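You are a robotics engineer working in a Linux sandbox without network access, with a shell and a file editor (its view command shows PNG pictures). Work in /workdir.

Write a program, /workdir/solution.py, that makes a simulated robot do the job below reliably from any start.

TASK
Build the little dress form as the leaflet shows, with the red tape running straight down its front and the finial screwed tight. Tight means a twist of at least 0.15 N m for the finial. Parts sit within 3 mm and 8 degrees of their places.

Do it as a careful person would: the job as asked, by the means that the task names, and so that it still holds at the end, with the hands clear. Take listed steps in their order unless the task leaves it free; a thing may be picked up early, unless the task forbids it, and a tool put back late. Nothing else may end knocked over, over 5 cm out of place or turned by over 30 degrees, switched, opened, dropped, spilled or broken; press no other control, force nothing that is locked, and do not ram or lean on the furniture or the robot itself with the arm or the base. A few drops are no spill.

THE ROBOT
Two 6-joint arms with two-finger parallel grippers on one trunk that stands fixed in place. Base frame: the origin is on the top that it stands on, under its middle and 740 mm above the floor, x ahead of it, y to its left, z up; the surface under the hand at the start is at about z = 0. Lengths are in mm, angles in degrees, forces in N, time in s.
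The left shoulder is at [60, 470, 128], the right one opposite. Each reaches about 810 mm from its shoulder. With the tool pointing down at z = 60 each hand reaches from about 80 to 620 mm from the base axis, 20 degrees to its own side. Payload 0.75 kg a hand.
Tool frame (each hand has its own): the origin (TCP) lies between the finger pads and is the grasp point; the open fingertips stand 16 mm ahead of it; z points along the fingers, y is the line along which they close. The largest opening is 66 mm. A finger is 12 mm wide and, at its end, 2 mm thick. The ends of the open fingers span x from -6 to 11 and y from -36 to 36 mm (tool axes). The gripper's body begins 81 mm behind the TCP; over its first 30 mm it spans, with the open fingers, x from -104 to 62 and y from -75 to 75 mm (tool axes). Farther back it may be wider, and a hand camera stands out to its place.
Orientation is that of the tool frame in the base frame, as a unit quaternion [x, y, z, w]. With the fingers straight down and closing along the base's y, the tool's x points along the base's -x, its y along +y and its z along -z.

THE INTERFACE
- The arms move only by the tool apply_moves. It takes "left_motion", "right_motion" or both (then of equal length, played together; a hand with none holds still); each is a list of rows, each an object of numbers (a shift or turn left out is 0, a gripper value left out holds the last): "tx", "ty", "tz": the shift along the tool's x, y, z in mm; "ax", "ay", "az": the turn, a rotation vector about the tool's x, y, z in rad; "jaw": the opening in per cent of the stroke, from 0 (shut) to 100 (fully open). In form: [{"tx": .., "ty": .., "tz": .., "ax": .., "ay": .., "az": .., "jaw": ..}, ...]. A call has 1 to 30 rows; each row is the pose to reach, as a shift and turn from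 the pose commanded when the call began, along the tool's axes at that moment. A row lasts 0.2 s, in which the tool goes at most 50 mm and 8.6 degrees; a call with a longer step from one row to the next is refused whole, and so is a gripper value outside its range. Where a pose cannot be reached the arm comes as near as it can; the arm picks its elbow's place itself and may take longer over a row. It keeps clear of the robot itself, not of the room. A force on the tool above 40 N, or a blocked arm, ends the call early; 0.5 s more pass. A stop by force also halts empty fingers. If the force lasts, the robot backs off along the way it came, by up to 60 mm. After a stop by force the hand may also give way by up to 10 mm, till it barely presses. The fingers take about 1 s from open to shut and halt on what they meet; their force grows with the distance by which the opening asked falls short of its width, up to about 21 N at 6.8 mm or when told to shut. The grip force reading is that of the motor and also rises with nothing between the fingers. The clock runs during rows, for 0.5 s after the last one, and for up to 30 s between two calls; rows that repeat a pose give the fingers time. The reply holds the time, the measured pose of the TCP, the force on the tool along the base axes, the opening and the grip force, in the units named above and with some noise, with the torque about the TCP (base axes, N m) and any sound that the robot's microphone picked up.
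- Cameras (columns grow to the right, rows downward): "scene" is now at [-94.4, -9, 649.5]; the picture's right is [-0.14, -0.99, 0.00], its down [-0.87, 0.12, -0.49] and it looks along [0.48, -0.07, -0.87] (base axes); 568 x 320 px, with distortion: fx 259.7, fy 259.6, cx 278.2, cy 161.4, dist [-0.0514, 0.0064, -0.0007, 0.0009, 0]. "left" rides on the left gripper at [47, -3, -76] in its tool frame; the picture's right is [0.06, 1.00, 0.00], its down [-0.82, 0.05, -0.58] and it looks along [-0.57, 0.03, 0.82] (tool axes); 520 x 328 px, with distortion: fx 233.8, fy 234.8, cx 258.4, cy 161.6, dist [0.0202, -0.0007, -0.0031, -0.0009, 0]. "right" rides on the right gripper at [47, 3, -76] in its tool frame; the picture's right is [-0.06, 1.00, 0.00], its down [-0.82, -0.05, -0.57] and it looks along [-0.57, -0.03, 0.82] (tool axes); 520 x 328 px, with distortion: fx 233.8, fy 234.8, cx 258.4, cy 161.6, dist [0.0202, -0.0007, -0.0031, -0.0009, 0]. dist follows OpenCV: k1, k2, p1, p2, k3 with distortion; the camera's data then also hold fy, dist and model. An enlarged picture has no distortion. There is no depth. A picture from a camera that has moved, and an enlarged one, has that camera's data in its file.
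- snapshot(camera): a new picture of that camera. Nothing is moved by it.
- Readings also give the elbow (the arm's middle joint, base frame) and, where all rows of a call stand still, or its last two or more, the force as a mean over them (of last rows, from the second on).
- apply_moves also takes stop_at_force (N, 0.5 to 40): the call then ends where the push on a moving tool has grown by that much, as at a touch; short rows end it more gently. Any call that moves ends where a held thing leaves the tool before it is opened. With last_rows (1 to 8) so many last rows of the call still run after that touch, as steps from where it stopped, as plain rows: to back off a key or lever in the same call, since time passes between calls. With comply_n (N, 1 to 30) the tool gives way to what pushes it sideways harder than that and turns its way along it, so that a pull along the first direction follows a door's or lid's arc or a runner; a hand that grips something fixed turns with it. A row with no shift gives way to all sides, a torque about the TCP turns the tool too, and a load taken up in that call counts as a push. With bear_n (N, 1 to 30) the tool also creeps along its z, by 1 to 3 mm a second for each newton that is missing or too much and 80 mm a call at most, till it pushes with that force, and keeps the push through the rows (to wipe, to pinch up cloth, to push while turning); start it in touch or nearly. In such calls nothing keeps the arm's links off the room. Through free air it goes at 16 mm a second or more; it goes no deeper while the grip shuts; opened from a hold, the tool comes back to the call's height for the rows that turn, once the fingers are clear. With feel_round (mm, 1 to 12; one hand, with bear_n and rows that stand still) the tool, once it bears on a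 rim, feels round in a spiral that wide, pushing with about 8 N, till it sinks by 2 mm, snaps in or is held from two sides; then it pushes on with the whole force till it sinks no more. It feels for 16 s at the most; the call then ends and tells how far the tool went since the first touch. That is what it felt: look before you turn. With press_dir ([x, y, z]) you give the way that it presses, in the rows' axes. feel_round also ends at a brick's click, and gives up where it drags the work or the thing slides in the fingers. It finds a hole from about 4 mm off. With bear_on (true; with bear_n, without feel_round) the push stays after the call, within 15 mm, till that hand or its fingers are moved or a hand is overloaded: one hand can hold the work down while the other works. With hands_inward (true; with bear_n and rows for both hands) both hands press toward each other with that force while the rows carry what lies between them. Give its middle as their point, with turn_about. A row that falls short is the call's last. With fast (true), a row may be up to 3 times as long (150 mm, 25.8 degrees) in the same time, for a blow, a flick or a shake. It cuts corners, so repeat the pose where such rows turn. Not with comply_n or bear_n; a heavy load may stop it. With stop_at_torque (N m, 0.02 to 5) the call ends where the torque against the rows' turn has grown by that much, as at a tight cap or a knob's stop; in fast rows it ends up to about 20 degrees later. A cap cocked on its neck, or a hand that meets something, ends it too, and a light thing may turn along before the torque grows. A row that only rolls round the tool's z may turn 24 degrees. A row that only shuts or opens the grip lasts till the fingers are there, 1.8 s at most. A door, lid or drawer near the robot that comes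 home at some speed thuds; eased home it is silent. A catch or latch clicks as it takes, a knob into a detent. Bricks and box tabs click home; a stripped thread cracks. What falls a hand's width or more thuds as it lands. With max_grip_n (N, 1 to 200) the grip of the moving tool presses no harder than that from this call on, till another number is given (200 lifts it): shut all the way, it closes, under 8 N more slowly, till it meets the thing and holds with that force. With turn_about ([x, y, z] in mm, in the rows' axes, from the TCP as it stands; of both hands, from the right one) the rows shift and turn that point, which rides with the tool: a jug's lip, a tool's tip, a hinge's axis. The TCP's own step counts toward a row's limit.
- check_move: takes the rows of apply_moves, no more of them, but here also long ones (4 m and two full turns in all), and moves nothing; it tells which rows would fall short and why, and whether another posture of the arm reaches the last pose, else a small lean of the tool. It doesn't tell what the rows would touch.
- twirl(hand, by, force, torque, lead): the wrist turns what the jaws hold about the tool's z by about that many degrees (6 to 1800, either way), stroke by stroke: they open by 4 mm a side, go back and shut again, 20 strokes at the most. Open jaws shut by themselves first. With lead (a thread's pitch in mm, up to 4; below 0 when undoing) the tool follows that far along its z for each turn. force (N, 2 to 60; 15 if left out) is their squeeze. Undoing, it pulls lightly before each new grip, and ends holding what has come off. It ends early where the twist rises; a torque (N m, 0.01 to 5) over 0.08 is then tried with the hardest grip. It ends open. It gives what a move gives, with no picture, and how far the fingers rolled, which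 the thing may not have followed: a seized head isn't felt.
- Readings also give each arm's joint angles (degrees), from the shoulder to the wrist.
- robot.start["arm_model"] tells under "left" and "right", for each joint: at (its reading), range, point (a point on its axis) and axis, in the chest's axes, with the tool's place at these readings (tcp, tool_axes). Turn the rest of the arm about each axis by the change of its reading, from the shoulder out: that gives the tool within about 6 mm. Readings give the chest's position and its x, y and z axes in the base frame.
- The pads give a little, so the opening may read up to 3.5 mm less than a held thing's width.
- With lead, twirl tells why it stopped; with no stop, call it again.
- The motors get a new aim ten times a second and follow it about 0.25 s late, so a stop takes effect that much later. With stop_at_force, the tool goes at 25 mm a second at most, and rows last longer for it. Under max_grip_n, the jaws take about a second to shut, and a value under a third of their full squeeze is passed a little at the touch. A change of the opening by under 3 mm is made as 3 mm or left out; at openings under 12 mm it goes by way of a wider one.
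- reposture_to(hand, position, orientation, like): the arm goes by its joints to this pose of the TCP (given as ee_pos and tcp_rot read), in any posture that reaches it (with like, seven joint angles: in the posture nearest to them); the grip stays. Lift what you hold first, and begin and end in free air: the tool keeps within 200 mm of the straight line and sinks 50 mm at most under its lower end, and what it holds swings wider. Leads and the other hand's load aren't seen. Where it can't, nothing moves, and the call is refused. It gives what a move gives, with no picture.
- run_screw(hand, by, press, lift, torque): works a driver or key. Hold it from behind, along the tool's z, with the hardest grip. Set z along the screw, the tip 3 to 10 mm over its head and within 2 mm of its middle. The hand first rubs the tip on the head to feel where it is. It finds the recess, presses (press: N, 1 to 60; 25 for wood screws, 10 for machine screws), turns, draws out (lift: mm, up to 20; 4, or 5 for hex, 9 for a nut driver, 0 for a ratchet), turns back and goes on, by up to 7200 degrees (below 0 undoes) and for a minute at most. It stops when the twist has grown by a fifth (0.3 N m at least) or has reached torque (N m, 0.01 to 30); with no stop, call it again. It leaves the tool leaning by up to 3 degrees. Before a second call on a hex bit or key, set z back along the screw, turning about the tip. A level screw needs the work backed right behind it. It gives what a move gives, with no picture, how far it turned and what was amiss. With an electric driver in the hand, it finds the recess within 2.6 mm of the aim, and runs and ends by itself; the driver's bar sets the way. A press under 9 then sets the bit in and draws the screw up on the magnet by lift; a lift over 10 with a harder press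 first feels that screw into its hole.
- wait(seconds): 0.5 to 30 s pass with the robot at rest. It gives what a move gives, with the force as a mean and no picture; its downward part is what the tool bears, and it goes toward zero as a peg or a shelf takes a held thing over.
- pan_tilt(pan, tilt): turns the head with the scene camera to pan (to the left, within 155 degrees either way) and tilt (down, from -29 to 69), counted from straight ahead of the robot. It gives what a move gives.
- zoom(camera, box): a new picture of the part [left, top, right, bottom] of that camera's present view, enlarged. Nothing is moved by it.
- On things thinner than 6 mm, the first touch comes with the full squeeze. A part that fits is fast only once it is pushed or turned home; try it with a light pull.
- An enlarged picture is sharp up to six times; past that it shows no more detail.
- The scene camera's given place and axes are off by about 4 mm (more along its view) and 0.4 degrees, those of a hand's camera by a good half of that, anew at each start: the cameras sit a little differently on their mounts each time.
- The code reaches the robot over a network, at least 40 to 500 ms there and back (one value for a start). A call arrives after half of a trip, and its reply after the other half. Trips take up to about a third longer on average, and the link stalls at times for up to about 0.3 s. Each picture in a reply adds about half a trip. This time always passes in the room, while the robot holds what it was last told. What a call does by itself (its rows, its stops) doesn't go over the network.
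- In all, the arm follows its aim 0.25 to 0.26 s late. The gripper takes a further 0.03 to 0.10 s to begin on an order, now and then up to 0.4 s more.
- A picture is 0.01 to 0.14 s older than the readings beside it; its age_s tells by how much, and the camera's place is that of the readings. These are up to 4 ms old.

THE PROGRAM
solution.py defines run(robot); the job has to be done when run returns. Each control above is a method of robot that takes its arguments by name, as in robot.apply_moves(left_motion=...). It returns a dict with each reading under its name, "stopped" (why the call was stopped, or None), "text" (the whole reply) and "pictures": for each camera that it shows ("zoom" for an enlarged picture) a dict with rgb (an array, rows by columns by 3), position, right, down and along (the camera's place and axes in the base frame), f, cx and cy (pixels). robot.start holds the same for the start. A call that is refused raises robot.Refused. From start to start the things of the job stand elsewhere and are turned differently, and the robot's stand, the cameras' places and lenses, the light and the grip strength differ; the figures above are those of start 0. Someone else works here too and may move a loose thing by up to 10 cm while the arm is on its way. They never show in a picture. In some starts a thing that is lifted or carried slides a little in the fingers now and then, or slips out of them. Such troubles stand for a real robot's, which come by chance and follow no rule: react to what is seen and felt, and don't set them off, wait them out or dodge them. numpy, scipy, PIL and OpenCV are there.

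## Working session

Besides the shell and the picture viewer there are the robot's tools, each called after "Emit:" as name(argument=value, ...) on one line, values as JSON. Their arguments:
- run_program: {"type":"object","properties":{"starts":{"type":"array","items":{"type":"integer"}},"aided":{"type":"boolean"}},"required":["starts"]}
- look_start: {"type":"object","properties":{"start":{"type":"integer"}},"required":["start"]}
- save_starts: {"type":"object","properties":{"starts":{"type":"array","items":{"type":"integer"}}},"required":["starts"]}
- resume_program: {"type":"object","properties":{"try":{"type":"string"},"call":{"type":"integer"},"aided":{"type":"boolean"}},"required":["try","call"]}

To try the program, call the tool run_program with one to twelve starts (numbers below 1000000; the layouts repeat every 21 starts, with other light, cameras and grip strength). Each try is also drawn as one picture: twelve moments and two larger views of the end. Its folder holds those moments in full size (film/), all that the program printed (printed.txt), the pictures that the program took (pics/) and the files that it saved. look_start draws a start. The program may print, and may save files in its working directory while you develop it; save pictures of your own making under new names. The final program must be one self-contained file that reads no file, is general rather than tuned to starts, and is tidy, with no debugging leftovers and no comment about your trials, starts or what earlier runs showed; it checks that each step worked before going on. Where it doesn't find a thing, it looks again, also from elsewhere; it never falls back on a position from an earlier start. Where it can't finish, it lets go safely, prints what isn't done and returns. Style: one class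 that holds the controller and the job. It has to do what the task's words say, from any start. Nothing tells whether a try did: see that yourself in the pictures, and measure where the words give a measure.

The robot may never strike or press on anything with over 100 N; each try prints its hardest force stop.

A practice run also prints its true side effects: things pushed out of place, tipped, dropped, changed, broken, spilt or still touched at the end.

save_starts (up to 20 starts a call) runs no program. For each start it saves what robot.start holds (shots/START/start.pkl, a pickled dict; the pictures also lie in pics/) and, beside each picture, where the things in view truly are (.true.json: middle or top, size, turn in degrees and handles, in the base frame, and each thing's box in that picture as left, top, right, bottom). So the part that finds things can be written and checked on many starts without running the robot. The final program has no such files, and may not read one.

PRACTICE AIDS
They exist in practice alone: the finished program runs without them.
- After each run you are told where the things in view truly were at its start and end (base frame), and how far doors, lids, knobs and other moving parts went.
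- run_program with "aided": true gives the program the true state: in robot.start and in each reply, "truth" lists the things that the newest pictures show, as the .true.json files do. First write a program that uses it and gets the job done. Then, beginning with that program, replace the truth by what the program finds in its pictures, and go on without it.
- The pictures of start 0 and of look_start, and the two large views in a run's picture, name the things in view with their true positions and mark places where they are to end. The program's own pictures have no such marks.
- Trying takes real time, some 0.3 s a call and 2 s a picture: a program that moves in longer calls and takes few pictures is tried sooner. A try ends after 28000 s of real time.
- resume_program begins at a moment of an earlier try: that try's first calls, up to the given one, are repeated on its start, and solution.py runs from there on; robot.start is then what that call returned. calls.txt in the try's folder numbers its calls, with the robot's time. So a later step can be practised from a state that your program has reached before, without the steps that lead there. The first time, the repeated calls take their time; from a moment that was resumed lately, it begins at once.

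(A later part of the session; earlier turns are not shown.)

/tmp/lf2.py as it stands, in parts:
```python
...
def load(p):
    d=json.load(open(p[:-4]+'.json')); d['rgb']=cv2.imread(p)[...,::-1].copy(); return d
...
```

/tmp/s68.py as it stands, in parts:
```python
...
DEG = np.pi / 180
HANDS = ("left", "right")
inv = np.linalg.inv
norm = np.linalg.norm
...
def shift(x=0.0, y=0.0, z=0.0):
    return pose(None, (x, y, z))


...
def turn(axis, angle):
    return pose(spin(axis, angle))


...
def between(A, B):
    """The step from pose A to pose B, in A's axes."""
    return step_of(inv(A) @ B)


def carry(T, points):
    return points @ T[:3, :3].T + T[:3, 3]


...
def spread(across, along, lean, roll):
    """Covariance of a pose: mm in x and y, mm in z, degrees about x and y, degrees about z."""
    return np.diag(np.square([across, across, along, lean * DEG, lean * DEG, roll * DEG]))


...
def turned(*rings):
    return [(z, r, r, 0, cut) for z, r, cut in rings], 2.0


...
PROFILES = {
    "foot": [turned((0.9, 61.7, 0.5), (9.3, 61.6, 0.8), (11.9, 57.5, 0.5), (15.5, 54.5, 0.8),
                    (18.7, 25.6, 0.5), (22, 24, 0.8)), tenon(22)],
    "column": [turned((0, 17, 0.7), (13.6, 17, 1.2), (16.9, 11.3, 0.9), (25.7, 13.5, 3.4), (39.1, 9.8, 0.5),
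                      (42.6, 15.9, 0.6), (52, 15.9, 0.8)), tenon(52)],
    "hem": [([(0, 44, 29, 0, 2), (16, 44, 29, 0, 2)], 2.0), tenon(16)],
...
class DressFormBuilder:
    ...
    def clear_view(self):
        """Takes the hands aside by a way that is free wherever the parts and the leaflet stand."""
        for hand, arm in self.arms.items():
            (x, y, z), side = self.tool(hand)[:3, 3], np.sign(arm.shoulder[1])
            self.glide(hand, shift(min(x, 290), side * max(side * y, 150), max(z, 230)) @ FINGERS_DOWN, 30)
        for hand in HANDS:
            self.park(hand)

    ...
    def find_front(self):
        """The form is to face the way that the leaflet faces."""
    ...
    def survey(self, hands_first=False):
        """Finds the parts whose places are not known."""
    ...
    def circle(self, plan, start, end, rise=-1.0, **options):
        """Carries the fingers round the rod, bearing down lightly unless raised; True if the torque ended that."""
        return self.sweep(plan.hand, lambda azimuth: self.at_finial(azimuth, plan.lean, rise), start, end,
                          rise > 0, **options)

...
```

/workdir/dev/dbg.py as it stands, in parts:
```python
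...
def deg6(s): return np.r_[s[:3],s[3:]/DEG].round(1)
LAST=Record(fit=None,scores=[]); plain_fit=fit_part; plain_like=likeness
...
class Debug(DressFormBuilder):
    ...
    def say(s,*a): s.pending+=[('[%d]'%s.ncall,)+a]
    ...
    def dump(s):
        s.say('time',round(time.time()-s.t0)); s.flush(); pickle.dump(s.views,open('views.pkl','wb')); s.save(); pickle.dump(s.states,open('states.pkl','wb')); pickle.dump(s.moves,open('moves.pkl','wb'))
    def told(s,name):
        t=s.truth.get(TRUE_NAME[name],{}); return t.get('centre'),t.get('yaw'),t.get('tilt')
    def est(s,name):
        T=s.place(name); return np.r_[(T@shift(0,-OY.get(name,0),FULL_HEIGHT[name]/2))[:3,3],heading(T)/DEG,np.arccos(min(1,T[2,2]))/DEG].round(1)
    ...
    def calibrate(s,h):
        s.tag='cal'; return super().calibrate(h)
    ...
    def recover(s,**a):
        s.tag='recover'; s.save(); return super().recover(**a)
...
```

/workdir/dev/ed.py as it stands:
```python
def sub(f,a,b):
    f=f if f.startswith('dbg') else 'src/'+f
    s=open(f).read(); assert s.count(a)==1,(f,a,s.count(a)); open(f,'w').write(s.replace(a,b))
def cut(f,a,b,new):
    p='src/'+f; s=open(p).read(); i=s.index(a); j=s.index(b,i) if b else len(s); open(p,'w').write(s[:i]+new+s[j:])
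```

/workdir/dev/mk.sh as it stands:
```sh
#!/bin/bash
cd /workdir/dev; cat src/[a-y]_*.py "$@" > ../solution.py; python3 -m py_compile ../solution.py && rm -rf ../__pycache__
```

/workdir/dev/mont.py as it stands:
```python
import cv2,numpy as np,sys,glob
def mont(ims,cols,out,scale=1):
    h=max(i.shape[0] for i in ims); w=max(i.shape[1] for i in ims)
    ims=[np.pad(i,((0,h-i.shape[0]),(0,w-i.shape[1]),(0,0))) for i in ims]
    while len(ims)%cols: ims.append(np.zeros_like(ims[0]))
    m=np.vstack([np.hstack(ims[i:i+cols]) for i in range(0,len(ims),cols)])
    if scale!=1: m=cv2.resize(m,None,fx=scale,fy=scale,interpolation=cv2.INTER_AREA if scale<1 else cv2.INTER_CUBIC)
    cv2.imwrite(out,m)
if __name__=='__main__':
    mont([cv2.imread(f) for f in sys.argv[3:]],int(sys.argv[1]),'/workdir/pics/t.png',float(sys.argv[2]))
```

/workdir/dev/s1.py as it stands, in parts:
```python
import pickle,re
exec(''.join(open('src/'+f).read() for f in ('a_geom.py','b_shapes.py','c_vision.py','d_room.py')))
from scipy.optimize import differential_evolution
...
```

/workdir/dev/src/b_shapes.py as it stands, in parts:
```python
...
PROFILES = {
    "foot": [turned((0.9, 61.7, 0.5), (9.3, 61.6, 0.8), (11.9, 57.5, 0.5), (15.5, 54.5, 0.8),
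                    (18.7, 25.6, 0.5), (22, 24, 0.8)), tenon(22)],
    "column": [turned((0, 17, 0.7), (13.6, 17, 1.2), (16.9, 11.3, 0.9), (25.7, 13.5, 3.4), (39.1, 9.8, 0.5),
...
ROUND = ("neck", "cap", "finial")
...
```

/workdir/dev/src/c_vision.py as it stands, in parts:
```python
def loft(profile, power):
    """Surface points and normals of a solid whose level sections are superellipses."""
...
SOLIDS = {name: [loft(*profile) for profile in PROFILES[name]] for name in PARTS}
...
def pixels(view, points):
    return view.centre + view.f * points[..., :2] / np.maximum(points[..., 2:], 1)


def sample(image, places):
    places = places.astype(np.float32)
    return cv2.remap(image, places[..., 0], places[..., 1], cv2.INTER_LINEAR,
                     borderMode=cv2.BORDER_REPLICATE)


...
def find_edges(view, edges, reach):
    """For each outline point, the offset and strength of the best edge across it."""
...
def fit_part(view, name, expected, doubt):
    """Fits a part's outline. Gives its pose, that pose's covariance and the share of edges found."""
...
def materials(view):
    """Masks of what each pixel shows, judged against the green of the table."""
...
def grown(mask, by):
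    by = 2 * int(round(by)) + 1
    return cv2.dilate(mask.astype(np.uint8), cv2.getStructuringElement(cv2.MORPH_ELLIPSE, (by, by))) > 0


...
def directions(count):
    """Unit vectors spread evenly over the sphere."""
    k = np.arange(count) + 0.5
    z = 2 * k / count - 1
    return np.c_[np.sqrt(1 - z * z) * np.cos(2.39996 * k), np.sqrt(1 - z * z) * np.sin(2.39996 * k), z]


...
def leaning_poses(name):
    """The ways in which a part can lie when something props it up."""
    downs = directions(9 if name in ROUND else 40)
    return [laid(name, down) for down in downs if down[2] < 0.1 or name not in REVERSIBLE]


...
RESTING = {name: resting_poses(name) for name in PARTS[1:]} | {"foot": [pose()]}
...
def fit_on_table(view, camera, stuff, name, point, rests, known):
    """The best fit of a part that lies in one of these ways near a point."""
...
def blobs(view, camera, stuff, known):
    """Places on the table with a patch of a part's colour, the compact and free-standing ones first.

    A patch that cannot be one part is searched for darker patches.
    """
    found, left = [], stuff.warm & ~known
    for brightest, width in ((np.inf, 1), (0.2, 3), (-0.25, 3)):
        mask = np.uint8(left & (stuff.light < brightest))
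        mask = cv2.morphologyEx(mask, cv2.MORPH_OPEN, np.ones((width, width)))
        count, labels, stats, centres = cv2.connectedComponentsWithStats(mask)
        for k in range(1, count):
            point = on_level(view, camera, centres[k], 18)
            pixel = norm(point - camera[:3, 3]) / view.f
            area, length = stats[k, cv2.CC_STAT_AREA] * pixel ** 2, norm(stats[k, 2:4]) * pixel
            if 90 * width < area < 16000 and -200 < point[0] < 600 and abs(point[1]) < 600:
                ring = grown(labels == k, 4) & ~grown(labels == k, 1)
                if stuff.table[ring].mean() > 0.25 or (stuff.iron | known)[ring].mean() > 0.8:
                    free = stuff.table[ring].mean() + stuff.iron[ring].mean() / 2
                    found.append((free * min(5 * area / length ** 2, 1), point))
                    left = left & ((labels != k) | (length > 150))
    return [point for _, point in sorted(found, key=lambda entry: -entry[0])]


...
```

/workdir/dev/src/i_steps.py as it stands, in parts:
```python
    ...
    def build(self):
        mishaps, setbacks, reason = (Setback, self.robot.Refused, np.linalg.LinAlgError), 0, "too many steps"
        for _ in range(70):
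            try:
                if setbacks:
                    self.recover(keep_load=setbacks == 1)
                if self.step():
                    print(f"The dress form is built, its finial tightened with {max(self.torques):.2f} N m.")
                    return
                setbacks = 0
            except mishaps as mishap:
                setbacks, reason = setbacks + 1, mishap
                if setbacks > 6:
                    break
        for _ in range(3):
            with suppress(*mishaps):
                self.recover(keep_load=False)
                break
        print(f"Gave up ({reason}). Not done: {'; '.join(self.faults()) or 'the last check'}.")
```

View /workdir/pics/t.png

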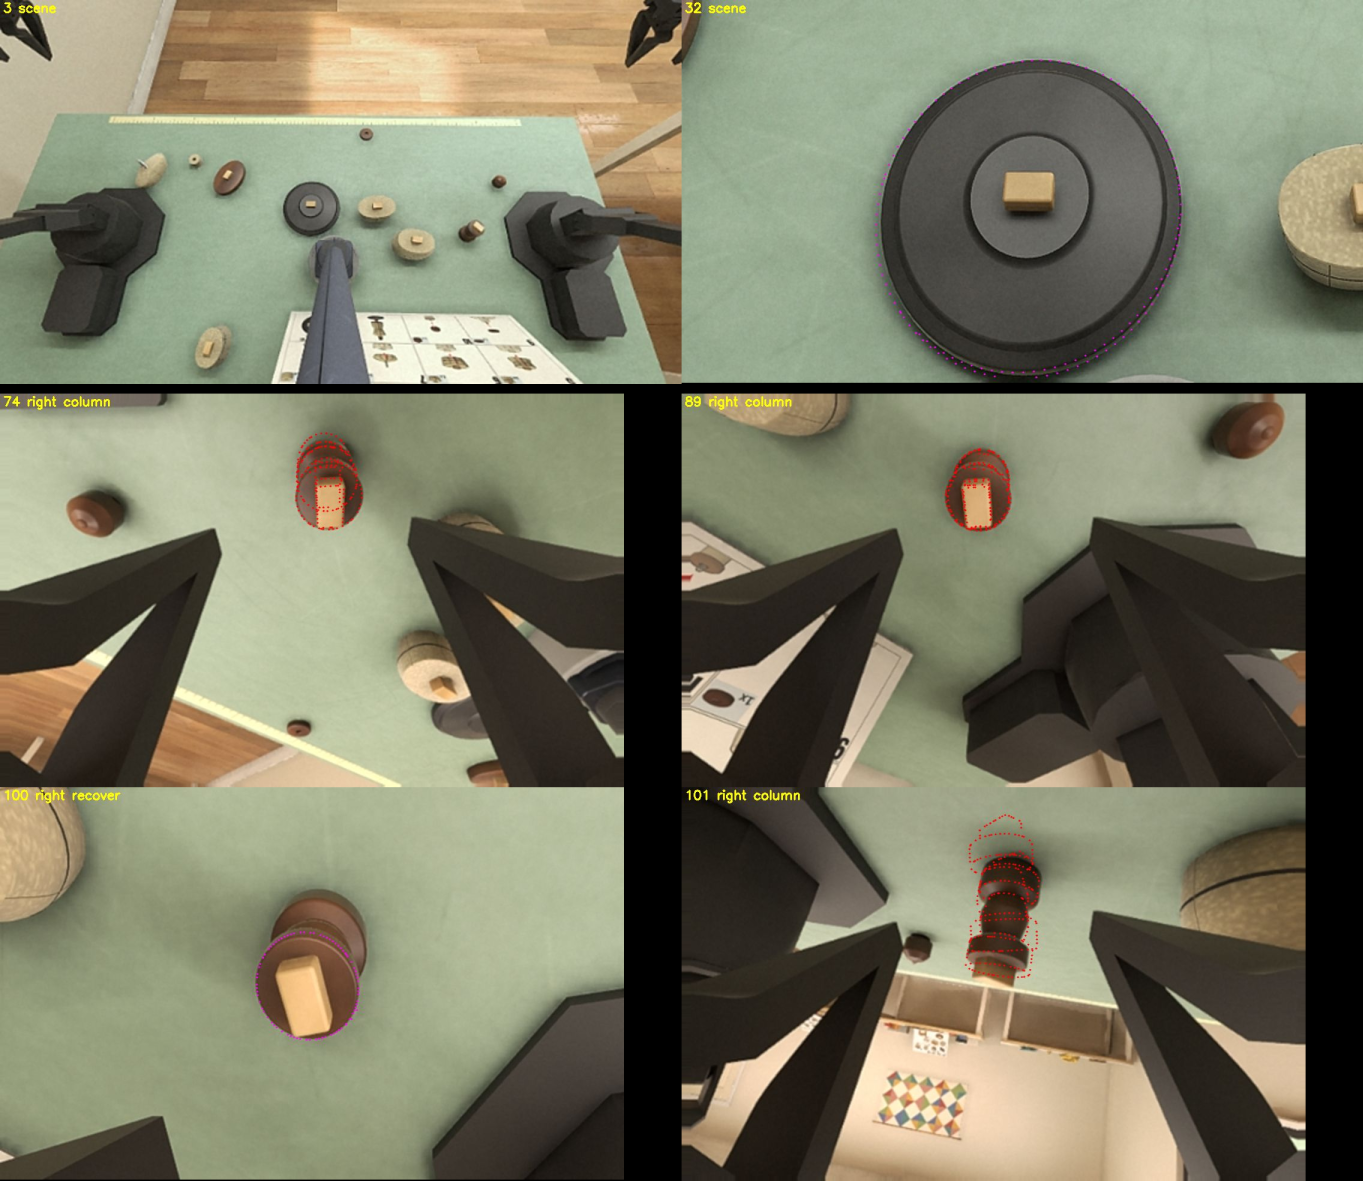

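```bash
cd /workdir/dev; cat lib.py | head -40; cat base.py | head -40; cat f1.py | head -60; ls ../shots | wc -l; ls ../shots | tr '\n' ' ' | cut -c1-600
```

```text
import glob,pickle,time,sys,os
exec(''.join(open(f).read() for f in sorted(glob.glob('/workdir/dev/src/[a-y]_*.py')))+open('/workdir/dev/dbg.py').read())
def tpose(truth,name):
    t=truth.get(TRUE_NAME[name])
    return t and shift(t['centre'][0],t['centre'][1],0)@turn(2,t.get('yaw',-90)*DEG)@shift(0,OY.get(name,0),0)
import numpy as np, cv2, pickle, time
from scipy.spatial.transform import Rotation as Rot
np.set_printoptions(precision=2, suppress=True, linewidth=200)
def T_of(R,p):
    T=np.eye(4); T[:3,:3]=R; T[:3,3]=p; return T
def rv(v): return Rot.from_rotvec(v).as_matrix()
def Rz(d): return rv([0,0,np.radians(d)])
DOWN=np.diag([-1.,1,-1])
class Dev:
    def __init__(s, robot):
        s.robot=robot; s.last=robot.start; s.log=[]; s.n=0
        s.cmd={h:s.pose(h) for h in ('left','right')}
        s.truth={}
        s.upd(robot.start)
    def upd(s,r):
        if 'left_ee_pos' in r: s.last=r
        for t in r.get('truth') or []: s.truth[t['name']]=t
        return r
    def pose(s,h):
        return T_of(Rot.from_quat(s.last[h+'_tcp_rot']).as_matrix(), s.last[h+'_ee_pos'])
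    def rows(s,h,T,step=25,ang=6,hold=2,jaw=None):
        D=np.linalg.inv(s.cmd[h])@T
        v=Rot.from_matrix(D[:3,:3]).as_rotvec(); p=D[:3,3]
        n=int(max(1,np.ceil(np.linalg.norm(p)/step),np.ceil(np.degrees(np.linalg.norm(v))/ang)))
        return p,v,n
    def move(s,h,T,step=25,ang=6,hold=2,jaw=None,**kw):
        while True:
            p,v,n=s.rows(h,T,step,ang)
            m=min(n,30-hold)
            rows=[]
            for i in list(range(1,m+1))+[m]*(hold if m==n else 0):
                f=i/n
                d=dict(zip(('tx','ty','tz','ax','ay','az'),map(float,np.r_[p*f,v*f])))
                if jaw is not None: d['jaw']=jaw
                rows.append(d)
            r=s.upd(s.robot.apply_moves(**{h+'_motion':rows},**kw))
            s.cmd[h]=s.cmd[h]@T_of(rv(v*m/n),p*m/n)
            if r['stopped']:
                print('STOPPED',r['stopped']); s.cmd[h]=s.pose(h); return r
            if m==n: return r
from vis0 import *
from mont import mont
ims=[]
for h in ('left','right'):
    A=[];Cs=[]
    for s in range(20):
        S=pickle.load(open(f'../shots/{s}/start.pkl','rb')); p=S['pictures'][h]
        v=view_of(p); A.append(v.rgb.astype(float))
        T=T_of(Rot.from_quat(S[h+'_tcp_rot']).as_matrix(), S[h+'_ee_pos']); Cs.append(np.linalg.inv(T)@v.T)
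    Cs=np.array(Cs); print(h,Cs[:,:3,3].mean(0),Rot.from_matrix(Cs[:,:3,:3]).mean().as_matrix().round(4).tolist(),v.c)
    m=np.mean(A,0); ims.append(cv2.resize((255*(m/255)**.6).astype(np.uint8)[:,:,::-1],None,fx=1.8,fy=1.8))
    ims.append(cv2.resize((255*(A[3]/255)**.5).astype(np.uint8)[:,:,::-1],None,fx=1.8,fy=1.8))
mont(ims,2,'../pics/t.png')
20
0 1 10 11 12 13 14 15 16 17 18 19 2 3 4 5 6 7 8 9 
```

```bash
cd /workdir/dev; ls ../runs/*/views.pkl | wc -l; du -sh ../runs; cat > q1.py <<'E'
from lib import *
import __main__
__main__.Record=Record
def revive(v):
    v.rgb=cv2.imdecode(v.jpg,1); v.image=cv2.GaussianBlur(v.rgb.astype(np.float32),(0,0),0.8); v.edge_maps={}; v.solids=[]; return v
if __name__=='__main__':
    V=pickle.load(open('../runs/069_start523/views.pkl','rb'))
    ims=[]
    for n in (3,32):
        v=revive(V[n]); st=materials(v)
        im=np.zeros_like(v.rgb); im[st.warm]=(0,128,255); im[st.iron]=(255,0,0); im[st.table]=(0,160,0)
        ims+=[np.hstack([v.rgb[:,:,::-1],im])]
    cv2.imwrite('../pics/t.png',np.vstack(ims))
    known=np.zeros(v.size[::-1],bool)
    g=fit_on_table(v,v.cam0,st,'foot',np.array([127,52,18.]),RESTING['foot'],known); print(g.score,g.pose,LAST.scores)
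    f=fit_part(v,'foot',inv(v.cam0)@g.pose,spread(.1,.1,.1,.1)); print(f.share,f.count,len(f.edges.at))
    im=cv2.resize(v.rgb[:,:,::-1],None,fx=2,fy=2,interpolation=cv2.INTER_CUBIC)
    off,stren=find_edges(v,f.edges,2.5)
    for p,o,s_ in zip(f.edges.at,off,stren): cv2.circle(im,tuple(int(x) for x in (p+.5)*32-8),16,(0,255,0) if abs(o)<1 and s_>.06 else (0,0,255),-1,cv2.LINE_AA,4)
    cv2.imwrite('../pics/t.png',np.vstack(ims+[im]))
E
python q1.py
```

```text
122
9.5G	../runs
0.6208148925243931 [[  0.    -1.    -0.01 122.67]
 [  1.     0.    -0.    50.54]
 [  0.    -0.01   1.     2.16]
 [  0.     0.     0.     1.  ]] [(0.5446324738927069, 'foot', 0.9999965185275658), (0.5306564883587209, 'foot', 0.9999887664605056), (0.5394818066925946, 'foot', 0.9999934475203461), (0.6208148925243931, 'foot', 0.9999677696475129), (0.5525366093119254, 'foot', 0.9999953305984668), (0.552364400606081, 'foot', 0.9999947425375831)]
0.645749888740543 206 427
```

View /workdir/pics/t.png

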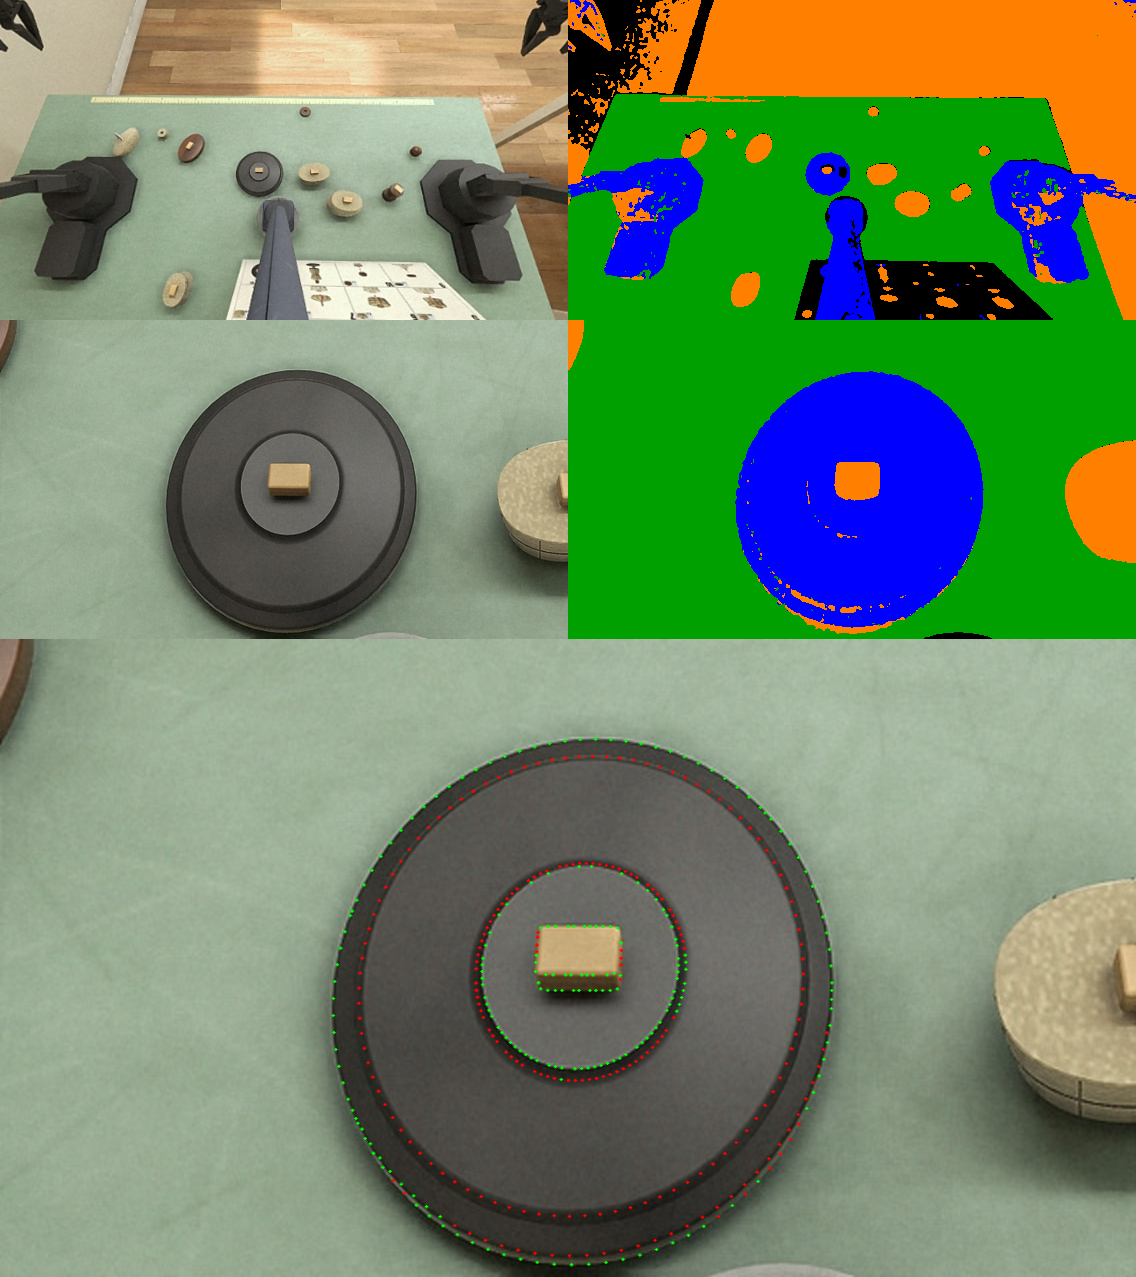

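```bash
cd /workdir/runs; for f in */log.txt; do grep -A1 'adopt foot' $f | grep identify | head -1 | sed "s|^|${f%/log.txt} |" | grep -o '^[^ ]* \|foot:[0-9.]*' | head -2 | tr '\n' ' '; echo; done | grep foot | sort -t: -k2 -n | awk '{printf "%s %s; ", $1,$2}'
```

```text
050_start40 foot:0.64; 049_start19 foot:0.69; 060_start355 foot:0.70; 045_start19 foot:0.72; 069_start523 foot:0.72; 045_start16 foot:0.79; 050_start37 foot:0.80; 059_start331 foot:0.81; 059_start352 foot:0.81; 060_start352 foot:0.81; 065_start440 foot:0.81; 056_start219 foot:0.82; 045_start11 foot:0.84; 056_start214 foot:0.84; 059_start373 foot:0.84; 060_start373 foot:0.84; 045_start6 foot:0.85; 049_start11 foot:0.85; 049_start15 foot:0.85; 050_start11 foot:0.85; 065_start424 foot:0.85; 045_start1 foot:0.86; 045_start2 foot:0.86; 045_start9 foot:0.86; 049_start4 foot:0.86; 050_start21 foot:0.86; 050_start29 foot:0.86; 052_start113 foot:0.86; 052_start123 foot:0.86; 053_start200 foot:0.86; 054_start200 foot:0.86; 054_start202 foot:0.86; 055_start200 foot:0.86; 055_start202 foot:0.86; 056_start200 foot:0.86; 065_start422 foot:0.86; 047_start13 foot:0.87; 047_start3 foot:0.87; 050_start33 foot:0.87; 052_start120 foot:0.87; 053_start202 foot:0.87; 054_start203 foot:0.87; 056_start210 foot:0.87; 060_start400 foot:0.87; 060_start402 foot:0.87; 060_start404 foot:0.87; 065_start420 foot:0.87; 065_start426 foot:0.87; 047_start10 foot:0.88; 047_start5 foot:0.88; 047_start8 foot:0.88; 049_start13 foot:0.88; 049_start14 foot:0.88; 049_start5 foot:0.88; 049_start7 foot:0.88; 049_start8 foot:0.88; 050_start17 foot:0.88; 050_start38 foot:0.88; 052_start110 foot:0.88; 052_start118 foot:0.88; 054_start201 foot:0.88; 055_start201 foot:0.88; 055_start203 foot:0.88; 056_start215 foot:0.88; 056_start217 foot:0.88; 056_start218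 foot:0.88; 060_start401 foot:0.88; 045_start12 foot:0.89; 047_start7 foot:0.89; 049_start10 foot:0.89; 049_start17 foot:0.89; 049_start18 foot:0.89; 050_start24 foot:0.89; 050_start8 foot:0.89; 052_start115 foot:0.89; 052_start119 foot:0.89; 053_start201 foot:0.89; 065_start428 foot:0.89; 052_start117 foot:0.90; 053_start203 foot:0.90; 059_start327 foot:0.90; 
```

```bash
cd /workdir/dev; cat > q2.py <<'E'
from q1 import *
out=[]
for d in sorted(glob.glob('../runs/0[3-6]*/views.pkl')):
    try: V=pickle.load(open(d,'rb'))
    except Exception as e: print(d,e); continue
    k=0
    for v in V[:70]:
        if not hasattr(v,'jpg'): break
        if v.tag not in ('','cal'): continue
        for f in v.fits:
            if f.name=='foot' and f.surprise<30 and (v.cam0@f.pose)[2,2]>0.9:
                out.append((d.split('/')[2],v.n,v.camera,v,f.pose,f.share,getattr(f,'solids',[]))); v.fits=[]
                break
    o=[v for v in V[:12] if hasattr(v,'jpg') and v.camera=='scene' and v.f<300]
    for v in o: v.fits=[]; out.append((d.split('/')[2],v.n,'over',v,None,None,None))
pickle.dump(out,open('/tmp/foot.pkl','wb'))
print(len(out),len({o[0] for o in out}))
for c in ('scene','left','right'):
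    s=[o[5] for o in out if o[2]==c]; print(c,len(s),np.percentile(s,[0,5,25,50,75]))
E
python q2.py
```

```text
1425 90
scene 86 [0.68 0.8  0.88 0.89 0.9 ]
left 531 [0.68 0.76 0.82 0.86 0.91]
right 519 [0.65 0.75 0.82 0.86 0.91]
```

```bash
cd /workdir/dev; cat > q3.py <<'E'
from q1 import *
D=pickle.load(open('/tmp/foot.pkl','rb'))
rs=np.arange(18,66,0.2); zs=np.arange(-2,28,0.2)
R,Z=np.meshgrid(rs,zs)
ims=[]
for cams in (('scene',),('left','right')):
    acc=np.zeros(R.shape); n=0
    sel=[o for o in D if o[2] in cams]
    for o in sel[::max(1,len(sel)//150)]:
        v=revive(o[3]); T=o[4]
        g=np.log(cv2.GaussianBlur(v.rgb.astype(np.float32).mean(2),(0,0),0.5)+12)
        m=np.hypot(cv2.Sobel(g,-1,1,0),cv2.Sobel(g,-1,0,1))/8
        eye=inv(T)[:3,3]; a0=np.arctan2(eye[1],eye[0])
        for a in a0+np.linspace(-np.pi,np.pi,24,endpoint=False):
            P=np.stack([R*np.cos(a),R*np.sin(a),Z],-1)
            acc+=np.minimum(sample(m,pixels(v,carry(T,P))),0.08); n+=1
        del v.rgb,v.image
    acc/=n
    im=cv2.applyColorMap(np.uint8(255*(acc/acc.max())),cv2.COLORMAP_TURBO)[::-1]
    im=cv2.resize(im,None,fx=4.5,fy=4.5)
    for z,r,*_ in PROFILES['foot'][0][0]:
        cv2.circle(im,(int((r-18)/.2*4.5),int((28-z)/.2*4.5)),4,(255,255,255),1)
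    ims.append(im)
    from scipy.ndimage import maximum_filter
    k=(acc==maximum_filter(acc,7))&(acc>0.35*acc.max())
    print(cams,[(round(z,1),round(r,1),round(a,3)) for z,r,a in zip(Z[k],R[k],acc[k])])
cv2.imwrite('../pics/t.png',np.vstack(ims))
E
python q3.py
```

```text
('scene',) [(-1.8, 63.2, 0.045), (-0.0, 61.4, 0.059), (1.0, 61.8, 0.059), (1.6, 20.8, 0.051), (3.6, 19.8, 0.047), (3.6, 59.8, 0.05), (4.0, 50.6, 0.03), (5.6, 62.4, 0.077), (6.2, 65.2, 0.028), (9.4, 24.0, 0.044), (9.4, 63.8, 0.039), (9.6, 61.6, 0.079), (12.2, 24.6, 0.045), (12.8, 56.0, 0.069), (15.6, 54.2, 0.069), (16.8, 26.6, 0.062), (17.8, 57.2, 0.054), (19.6, 25.2, 0.067), (20.8, 55.8, 0.055), (20.8, 58.4, 0.041), (21.0, 26.0, 0.064), (22.4, 24.2, 0.069), (23.0, 59.0, 0.036), (23.2, 65.6, 0.033), (24.0, 55.8, 0.047), (25.6, 53.0, 0.034), (27.8, 57.4, 0.04), (27.8, 61.2, 0.028)]
('left', 'right') [(-2.0, 24.2, 0.034), (-2.0, 26.0, 0.034), (-2.0, 38.6, 0.026), (-2.0, 57.0, 0.039), (0.8, 18.0, 0.034), (4.2, 24.8, 0.035), (7.6, 18.0, 0.036), (9.4, 62.0, 0.07), (9.8, 18.6, 0.036), (11.2, 19.0, 0.036), (12.8, 56.2, 0.056), (16.2, 54.0, 0.062), (18.0, 25.6, 0.056), (21.2, 24.0, 0.057), (27.8, 18.0, 0.03)]
```

View /workdir/pics/t.png

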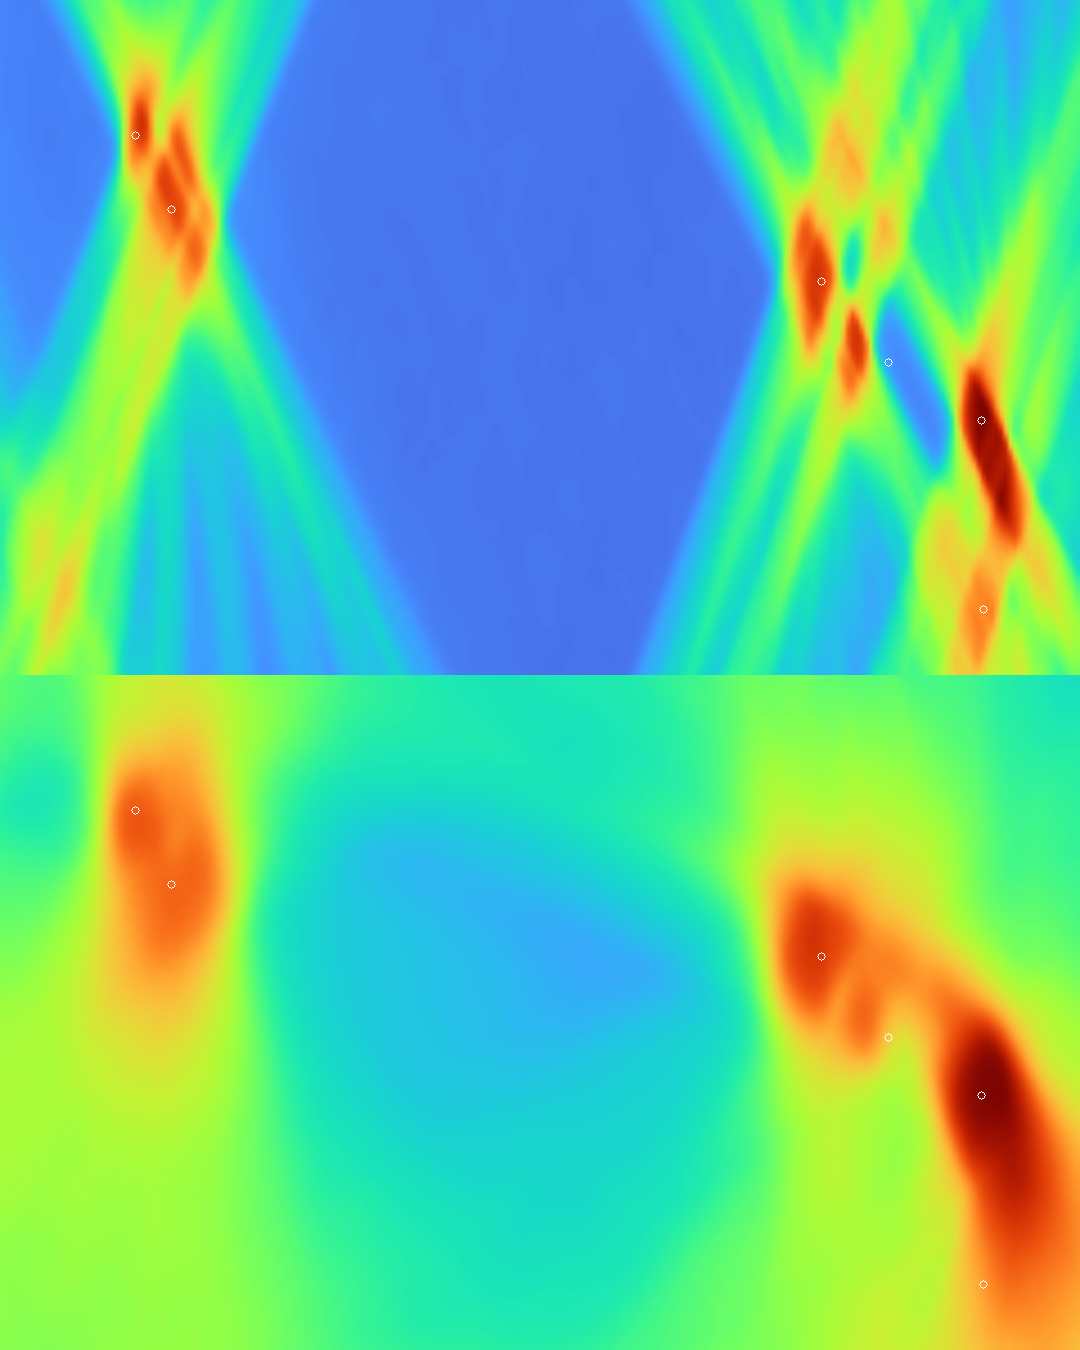

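```bash
cd /workdir/dev; cat > q4.py <<'E'
from q1 import *
D=pickle.load(open('/tmp/foot.pkl','rb'))
V=pickle.load(open('../runs/069_start523/views.pkl','rb')); v=V[32]
T=inv(v.cam0)@shift(122.67,50.54,2.16)@turn(2,90*DEG)
sc=[o for o in D if o[2]=='scene']; hand=[o for o in D if o[2] in HANDS][::10]
L19=[o for o in sc if int(o[0].split('start')[1])%21==19]+[('523',32,'scene',v,T)]
sc=sc[::3]
for o in L19+sc+hand: revive(o[3])
alts={'old':PROFILES['foot'][0],
'a':turned((0.9,61.7,0.5),(9.3,61.6,0.8),(13,56,0.5),(16,54,0.8),(18,26,0.5),(22,24,0.8)),
'b':turned((0.5,61.8,0.5),(9,61.8,0.5),(13,56,0.3),(16,54,0.3),(18,26,0.3),(22,24,0.3)),
'c':turned((0,62,0.5),(9,62,0.5),(13,56,0.3),(16,54,0.3),(18,26,0.3),(22,24,0.3)),
'd':turned((0.9,61.7,0.5),(9.3,61.6,0.5),(13,56,0.3),(16,54,0.3),(18,26,0.3),(22,24,0.3)),
}
base={}
for k,p in alts.items():
    SOLIDS['foot'][0]=loft(*p); row=[]
    for nm,S in (('L19',L19),('scene',sc),('hand',hand)):
        F=[plain_fit(o[3],'foot',o[4],spread(1,1,1,1)) for o in S]
        s=np.array([f.share for f in F]); P=[f.pose for f in F]; base.setdefault(nm,P)
        d=np.array([deg6(between(a,b)) for a,b in zip(base[nm],P)])
        print(k,nm,s.round(2) if nm=='L19' else np.percentile(s,[0,10,50]),'moved',d.mean(0),d.std(0))
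E
python q4.py
```

```text
old L19 [0.75 0.75 0.69 0.75 0.65] moved [0. 0. 0. 0. 0. 0.] [0. 0. 0. 0. 0. 0.]
old scene [0.75 0.86 0.89] moved [0. 0. 0. 0. 0. 0.] [0. 0. 0. 0. 0. 0.]
old hand [0.4  0.66 0.83] moved [0. 0. 0. 0. 0. 0.] [0. 0. 0. 0. 0. 0.]
a L19 [0.79 0.78 0.71 0.78 0.69] moved [ 0.   -0.06 -0.14  0.    0.06  0.  ] [0.   0.05 0.05 0.   0.05 0.  ]
a scene [0.78 0.85 0.86] moved [ 0.    0.04  0.04 -0.09  0.04  0.  ] [0.   0.06 0.07 0.05 0.05 0.02]
a hand [0.41 0.65 0.84] moved [-0.02 -0.03  0.    0.07 -0.02  0.01] [0.08 0.1  0.11 0.16 0.15 0.03]
b L19 [0.8  0.79 0.73 0.79 0.74] moved [ 0.   -0.18 -0.56  0.12  0.08  0.  ] [0.   0.04 0.05 0.04 0.04 0.  ]
b scene [0.79 0.81 0.82] moved [ 0.   -0.09 -0.27  0.07  0.03  0.  ] [0.02 0.05 0.09 0.05 0.06 0.02]
b hand [0.42 0.67 0.84] moved [-0.02 -0.06 -0.19  0.1  -0.02  0.01] [0.15 0.15 0.18 0.21 0.19 0.04]
c L19 [0.8  0.8  0.7  0.78 0.77] moved [ 0.06 -0.34 -1.14  0.32  0.1  -0.02] [0.05 0.05 0.05 0.04 0.09 0.04]
c scene [0.73 0.75 0.78] moved [-0.04 -0.28 -0.59  0.45 -0.01  0.02] [0.07 0.11 0.12 0.17 0.16 0.05]
c hand [0.41 0.67 0.83] moved [-0.01 -0.06 -0.43  0.12 -0.03  0.02] [0.42 0.29 0.34 0.19 0.21 0.05]
d L19 [0.78 0.78 0.71 0.78 0.69] moved [ 0.   0.  -0.2  0.1  0.1  0. ] [0. 0. 0. 0. 0. 0.]
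d scene [0.78 0.84 0.85] moved [ 0.    0.06 -0.01  0.01  0.03  0.  ] [0.   0.05 0.07 0.05 0.05 0.02]
d hand [0.39 0.65 0.84] moved [-0.02 -0.03 -0.08  0.08 -0.02  0.01] [0.08 0.09 0.11 0.14 0.13 0.04]
```

```bash
cd /workdir/dev; cat > q5.py <<'E'
from q1 import *
D=pickle.load(open('/tmp/foot.pkl','rb'))
foot={}
for o in D:
    if o[2]=='scene': foot.setdefault(o[0],(o[3].cam0@o[4]))
foot['069_start523']=shift(122,50,0)
res=[]
for o in D:
    if o[2]!='over' or o[0] not in foot: continue
    v=revive(o[3]); st=materials(v); p=foot[o[0]][:3,3]+(0,0,30)
    at=np.round(pixels(v,carry(inv(v.cam0),p))).astype(int)
    if (at<0).any() or (at>=v.size).any(): continue
    n,lab=cv2.connectedComponents(np.uint8(st.warm)); k=lab[at[1],at[0]]
    ring=grown(lab==k,4)&~grown(lab==k,1)
    pts=blobs(v,v.cam0,st,np.zeros(lab.shape,bool)); rank=[i for i,q in enumerate(pts) if norm(q[:2]-p[:2])<25]
    res.append((round(st.iron[ring].mean(),2),round(st.table[ring].mean(),2),int((lab==k).sum()),rank[:1],len(pts),o[0],o[1]))
    del v.rgb,v.image
res.sort()
print(len(res)); 
for r in res[:25]: print(r)
print(sorted([r[3][0] if r[3] else 99 for r in res])[-40:])
E
python q5.py; cd ../runs; grep -h identify */log.txt | grep -o 'foot:[0-9.]*/1.0' | cut -c6-8 | sort | uniq -c
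```

```text
262
(0.68, 0.0, 64, [], 17, '060_start355', 1)
(0.71, 0.0, 65, [], 20, '060_start355', 2)
(0.76, 0.0, 61, [], 19, '069_start523', 3)
(0.76, 0.0, 62, [], 19, '069_start523', 1)
(0.77, 0.0, 61, [], 16, '069_start523', 2)
(0.92, 0.0, 161, [9], 19, '045_start9', 0)
(0.95, 0.0, 151, [15], 31, '045_start9', 2)
(0.98, 0.0, 78, [20], 28, '050_start40', 1)
(0.98, 0.0, 78, [22], 28, '050_start40', 2)
(0.98, 0.0, 105, [16], 21, '053_start200', 2)
(0.99, 0.0, 82, [12], 26, '052_start120', 2)
(0.99, 0.0, 103, [11], 16, '056_start219', 0)
(0.99, 0.0, 105, [16], 21, '054_start200', 2)
(0.99, 0.0, 105, [16], 21, '055_start200', 2)
(0.99, 0.0, 105, [16], 21, '056_start200', 2)
(0.99, 0.0, 106, [14], 21, '054_start200', 1)
(0.99, 0.0, 106, [14], 21, '055_start200', 1)
(0.99, 0.0, 106, [14], 21, '056_start200', 1)
(0.99, 0.0, 111, [20], 28, '056_start218', 0)
(0.99, 0.01, 78, [14], 30, '052_start120', 1)
(0.99, 0.01, 94, [17], 35, '052_start120', 0)
(1.0, 0.0, 73, [11], 20, '045_start19', 1)
(1.0, 0.0, 74, [14], 19, '045_start19', 2)
(1.0, 0.0, 75, [10], 13, '060_start401', 2)
(1.0, 0.0, 76, [13], 18, '049_start19', 1)
[15, 15, 15, 15, 15, 15, 15, 15, 15, 15, 15, 15, 16, 16, 16, 16, 16, 16, 16, 16, 17, 17, 17, 17, 17, 17, 18, 18, 19, 19, 19, 20, 20, 20, 22, 99, 99, 99, 99, 99]
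    895 0.0
    811 0.1
    272 0.2
     29 0.3
      9 0.4
      5 0.5
      9 0.6
    199 0.7
    171 0.8
      4 0.9
```

```bash
cd /workdir/dev; python - <<'E'
from ed import *
sub('c_vision.py','''    """The ways in which a part can lie when something props it up."""
    downs = directions(9 if name in ROUND else 40)
''','''    """The ways in which a part can lie when something props it up; the foot always stands."""
    downs = () if name == "foot" else directions(9 if name in ROUND else 40)
''')
sub('c_vision.py','(stuff.iron | known)[ring].mean() > 0.8:','(stuff.iron | known)[ring].mean() > 0.5:')
sub('b_shapes.py','''(11.9, 57.5, 0.5), (15.5, 54.5, 0.8),
                    (18.7, 25.6, 0.5), (22, 24, 0.8))''','''(13, 56, 0.5), (16, 54, 0.8), (18, 26, 0.5),
                    (22, 24, 0.8))''')
sub('i_steps.py','''        mishaps, setbacks, reason = (Setback, self.robot.Refused, np.linalg.LinAlgError), 0, "too many steps"
        for _ in range(70):
            try:
                if setbacks:
                    self.recover(keep_load=setbacks == 1)
''','''        mishaps, setbacks = (Setback, self.robot.Refused, np.linalg.LinAlgError), []
        for _ in range(70):
            try:
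                if setbacks:
                    self.recover(keep_load=len(setbacks) == 1)
''')
sub('i_steps.py','''                setbacks = 0
            except mishaps as mishap:
                setbacks, reason = setbacks + 1, mishap
                if setbacks > 6:
''','''                setbacks.clear()
            except mishaps as mishap:
                setbacks.append(str(mishap))
                if len(setbacks) > 6:
''')
sub('i_steps.py','''        print(f"Gave up ({reason})''','''        reason = setbacks[-1] if setbacks else "too many steps"
        print(f"Gave up ({reason})''')
E
python q5.py | tail -28 | head -8; python q5.py | tail -1; cat > e27.py <<'E'
def work(s):
    s.clear_view(); s.find_front(); s.survey()
    for h in HANDS: s.calibrate(h)
    s.say('STACK', s.stack, s.front)
    for n in s.stored:
        e,t=s.est(n),s.told(n); s.say('  EST', n, (e[:3]-t[0]).round(1), round((e[3]-t[1]+90)%180-90), e[4])
E
./mk.sh dbg.py e27.py
```

```text
262
(0.68, 0.0, 64, [20], 21, '060_start355', 1)
(0.71, 0.0, 65, [22], 23, '060_start355', 2)
(0.76, 0.0, 61, [23], 24, '069_start523', 3)
(0.76, 0.0, 62, [24], 28, '069_start523', 1)
(0.77, 0.0, 61, [18], 22, '069_start523', 2)
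(0.92, 0.0, 161, [9], 19, '045_start9', 0)
(0.95, 0.0, 151, [15], 35, '045_start9', 2)
[15, 15, 15, 15, 15, 15, 15, 16, 16, 16, 16, 16, 16, 16, 16, 16, 16, 16, 16, 17, 17, 17, 17, 17, 17, 18, 18, 18, 19, 19, 19, 19, 20, 20, 21, 22, 22, 23, 24, 25]
```

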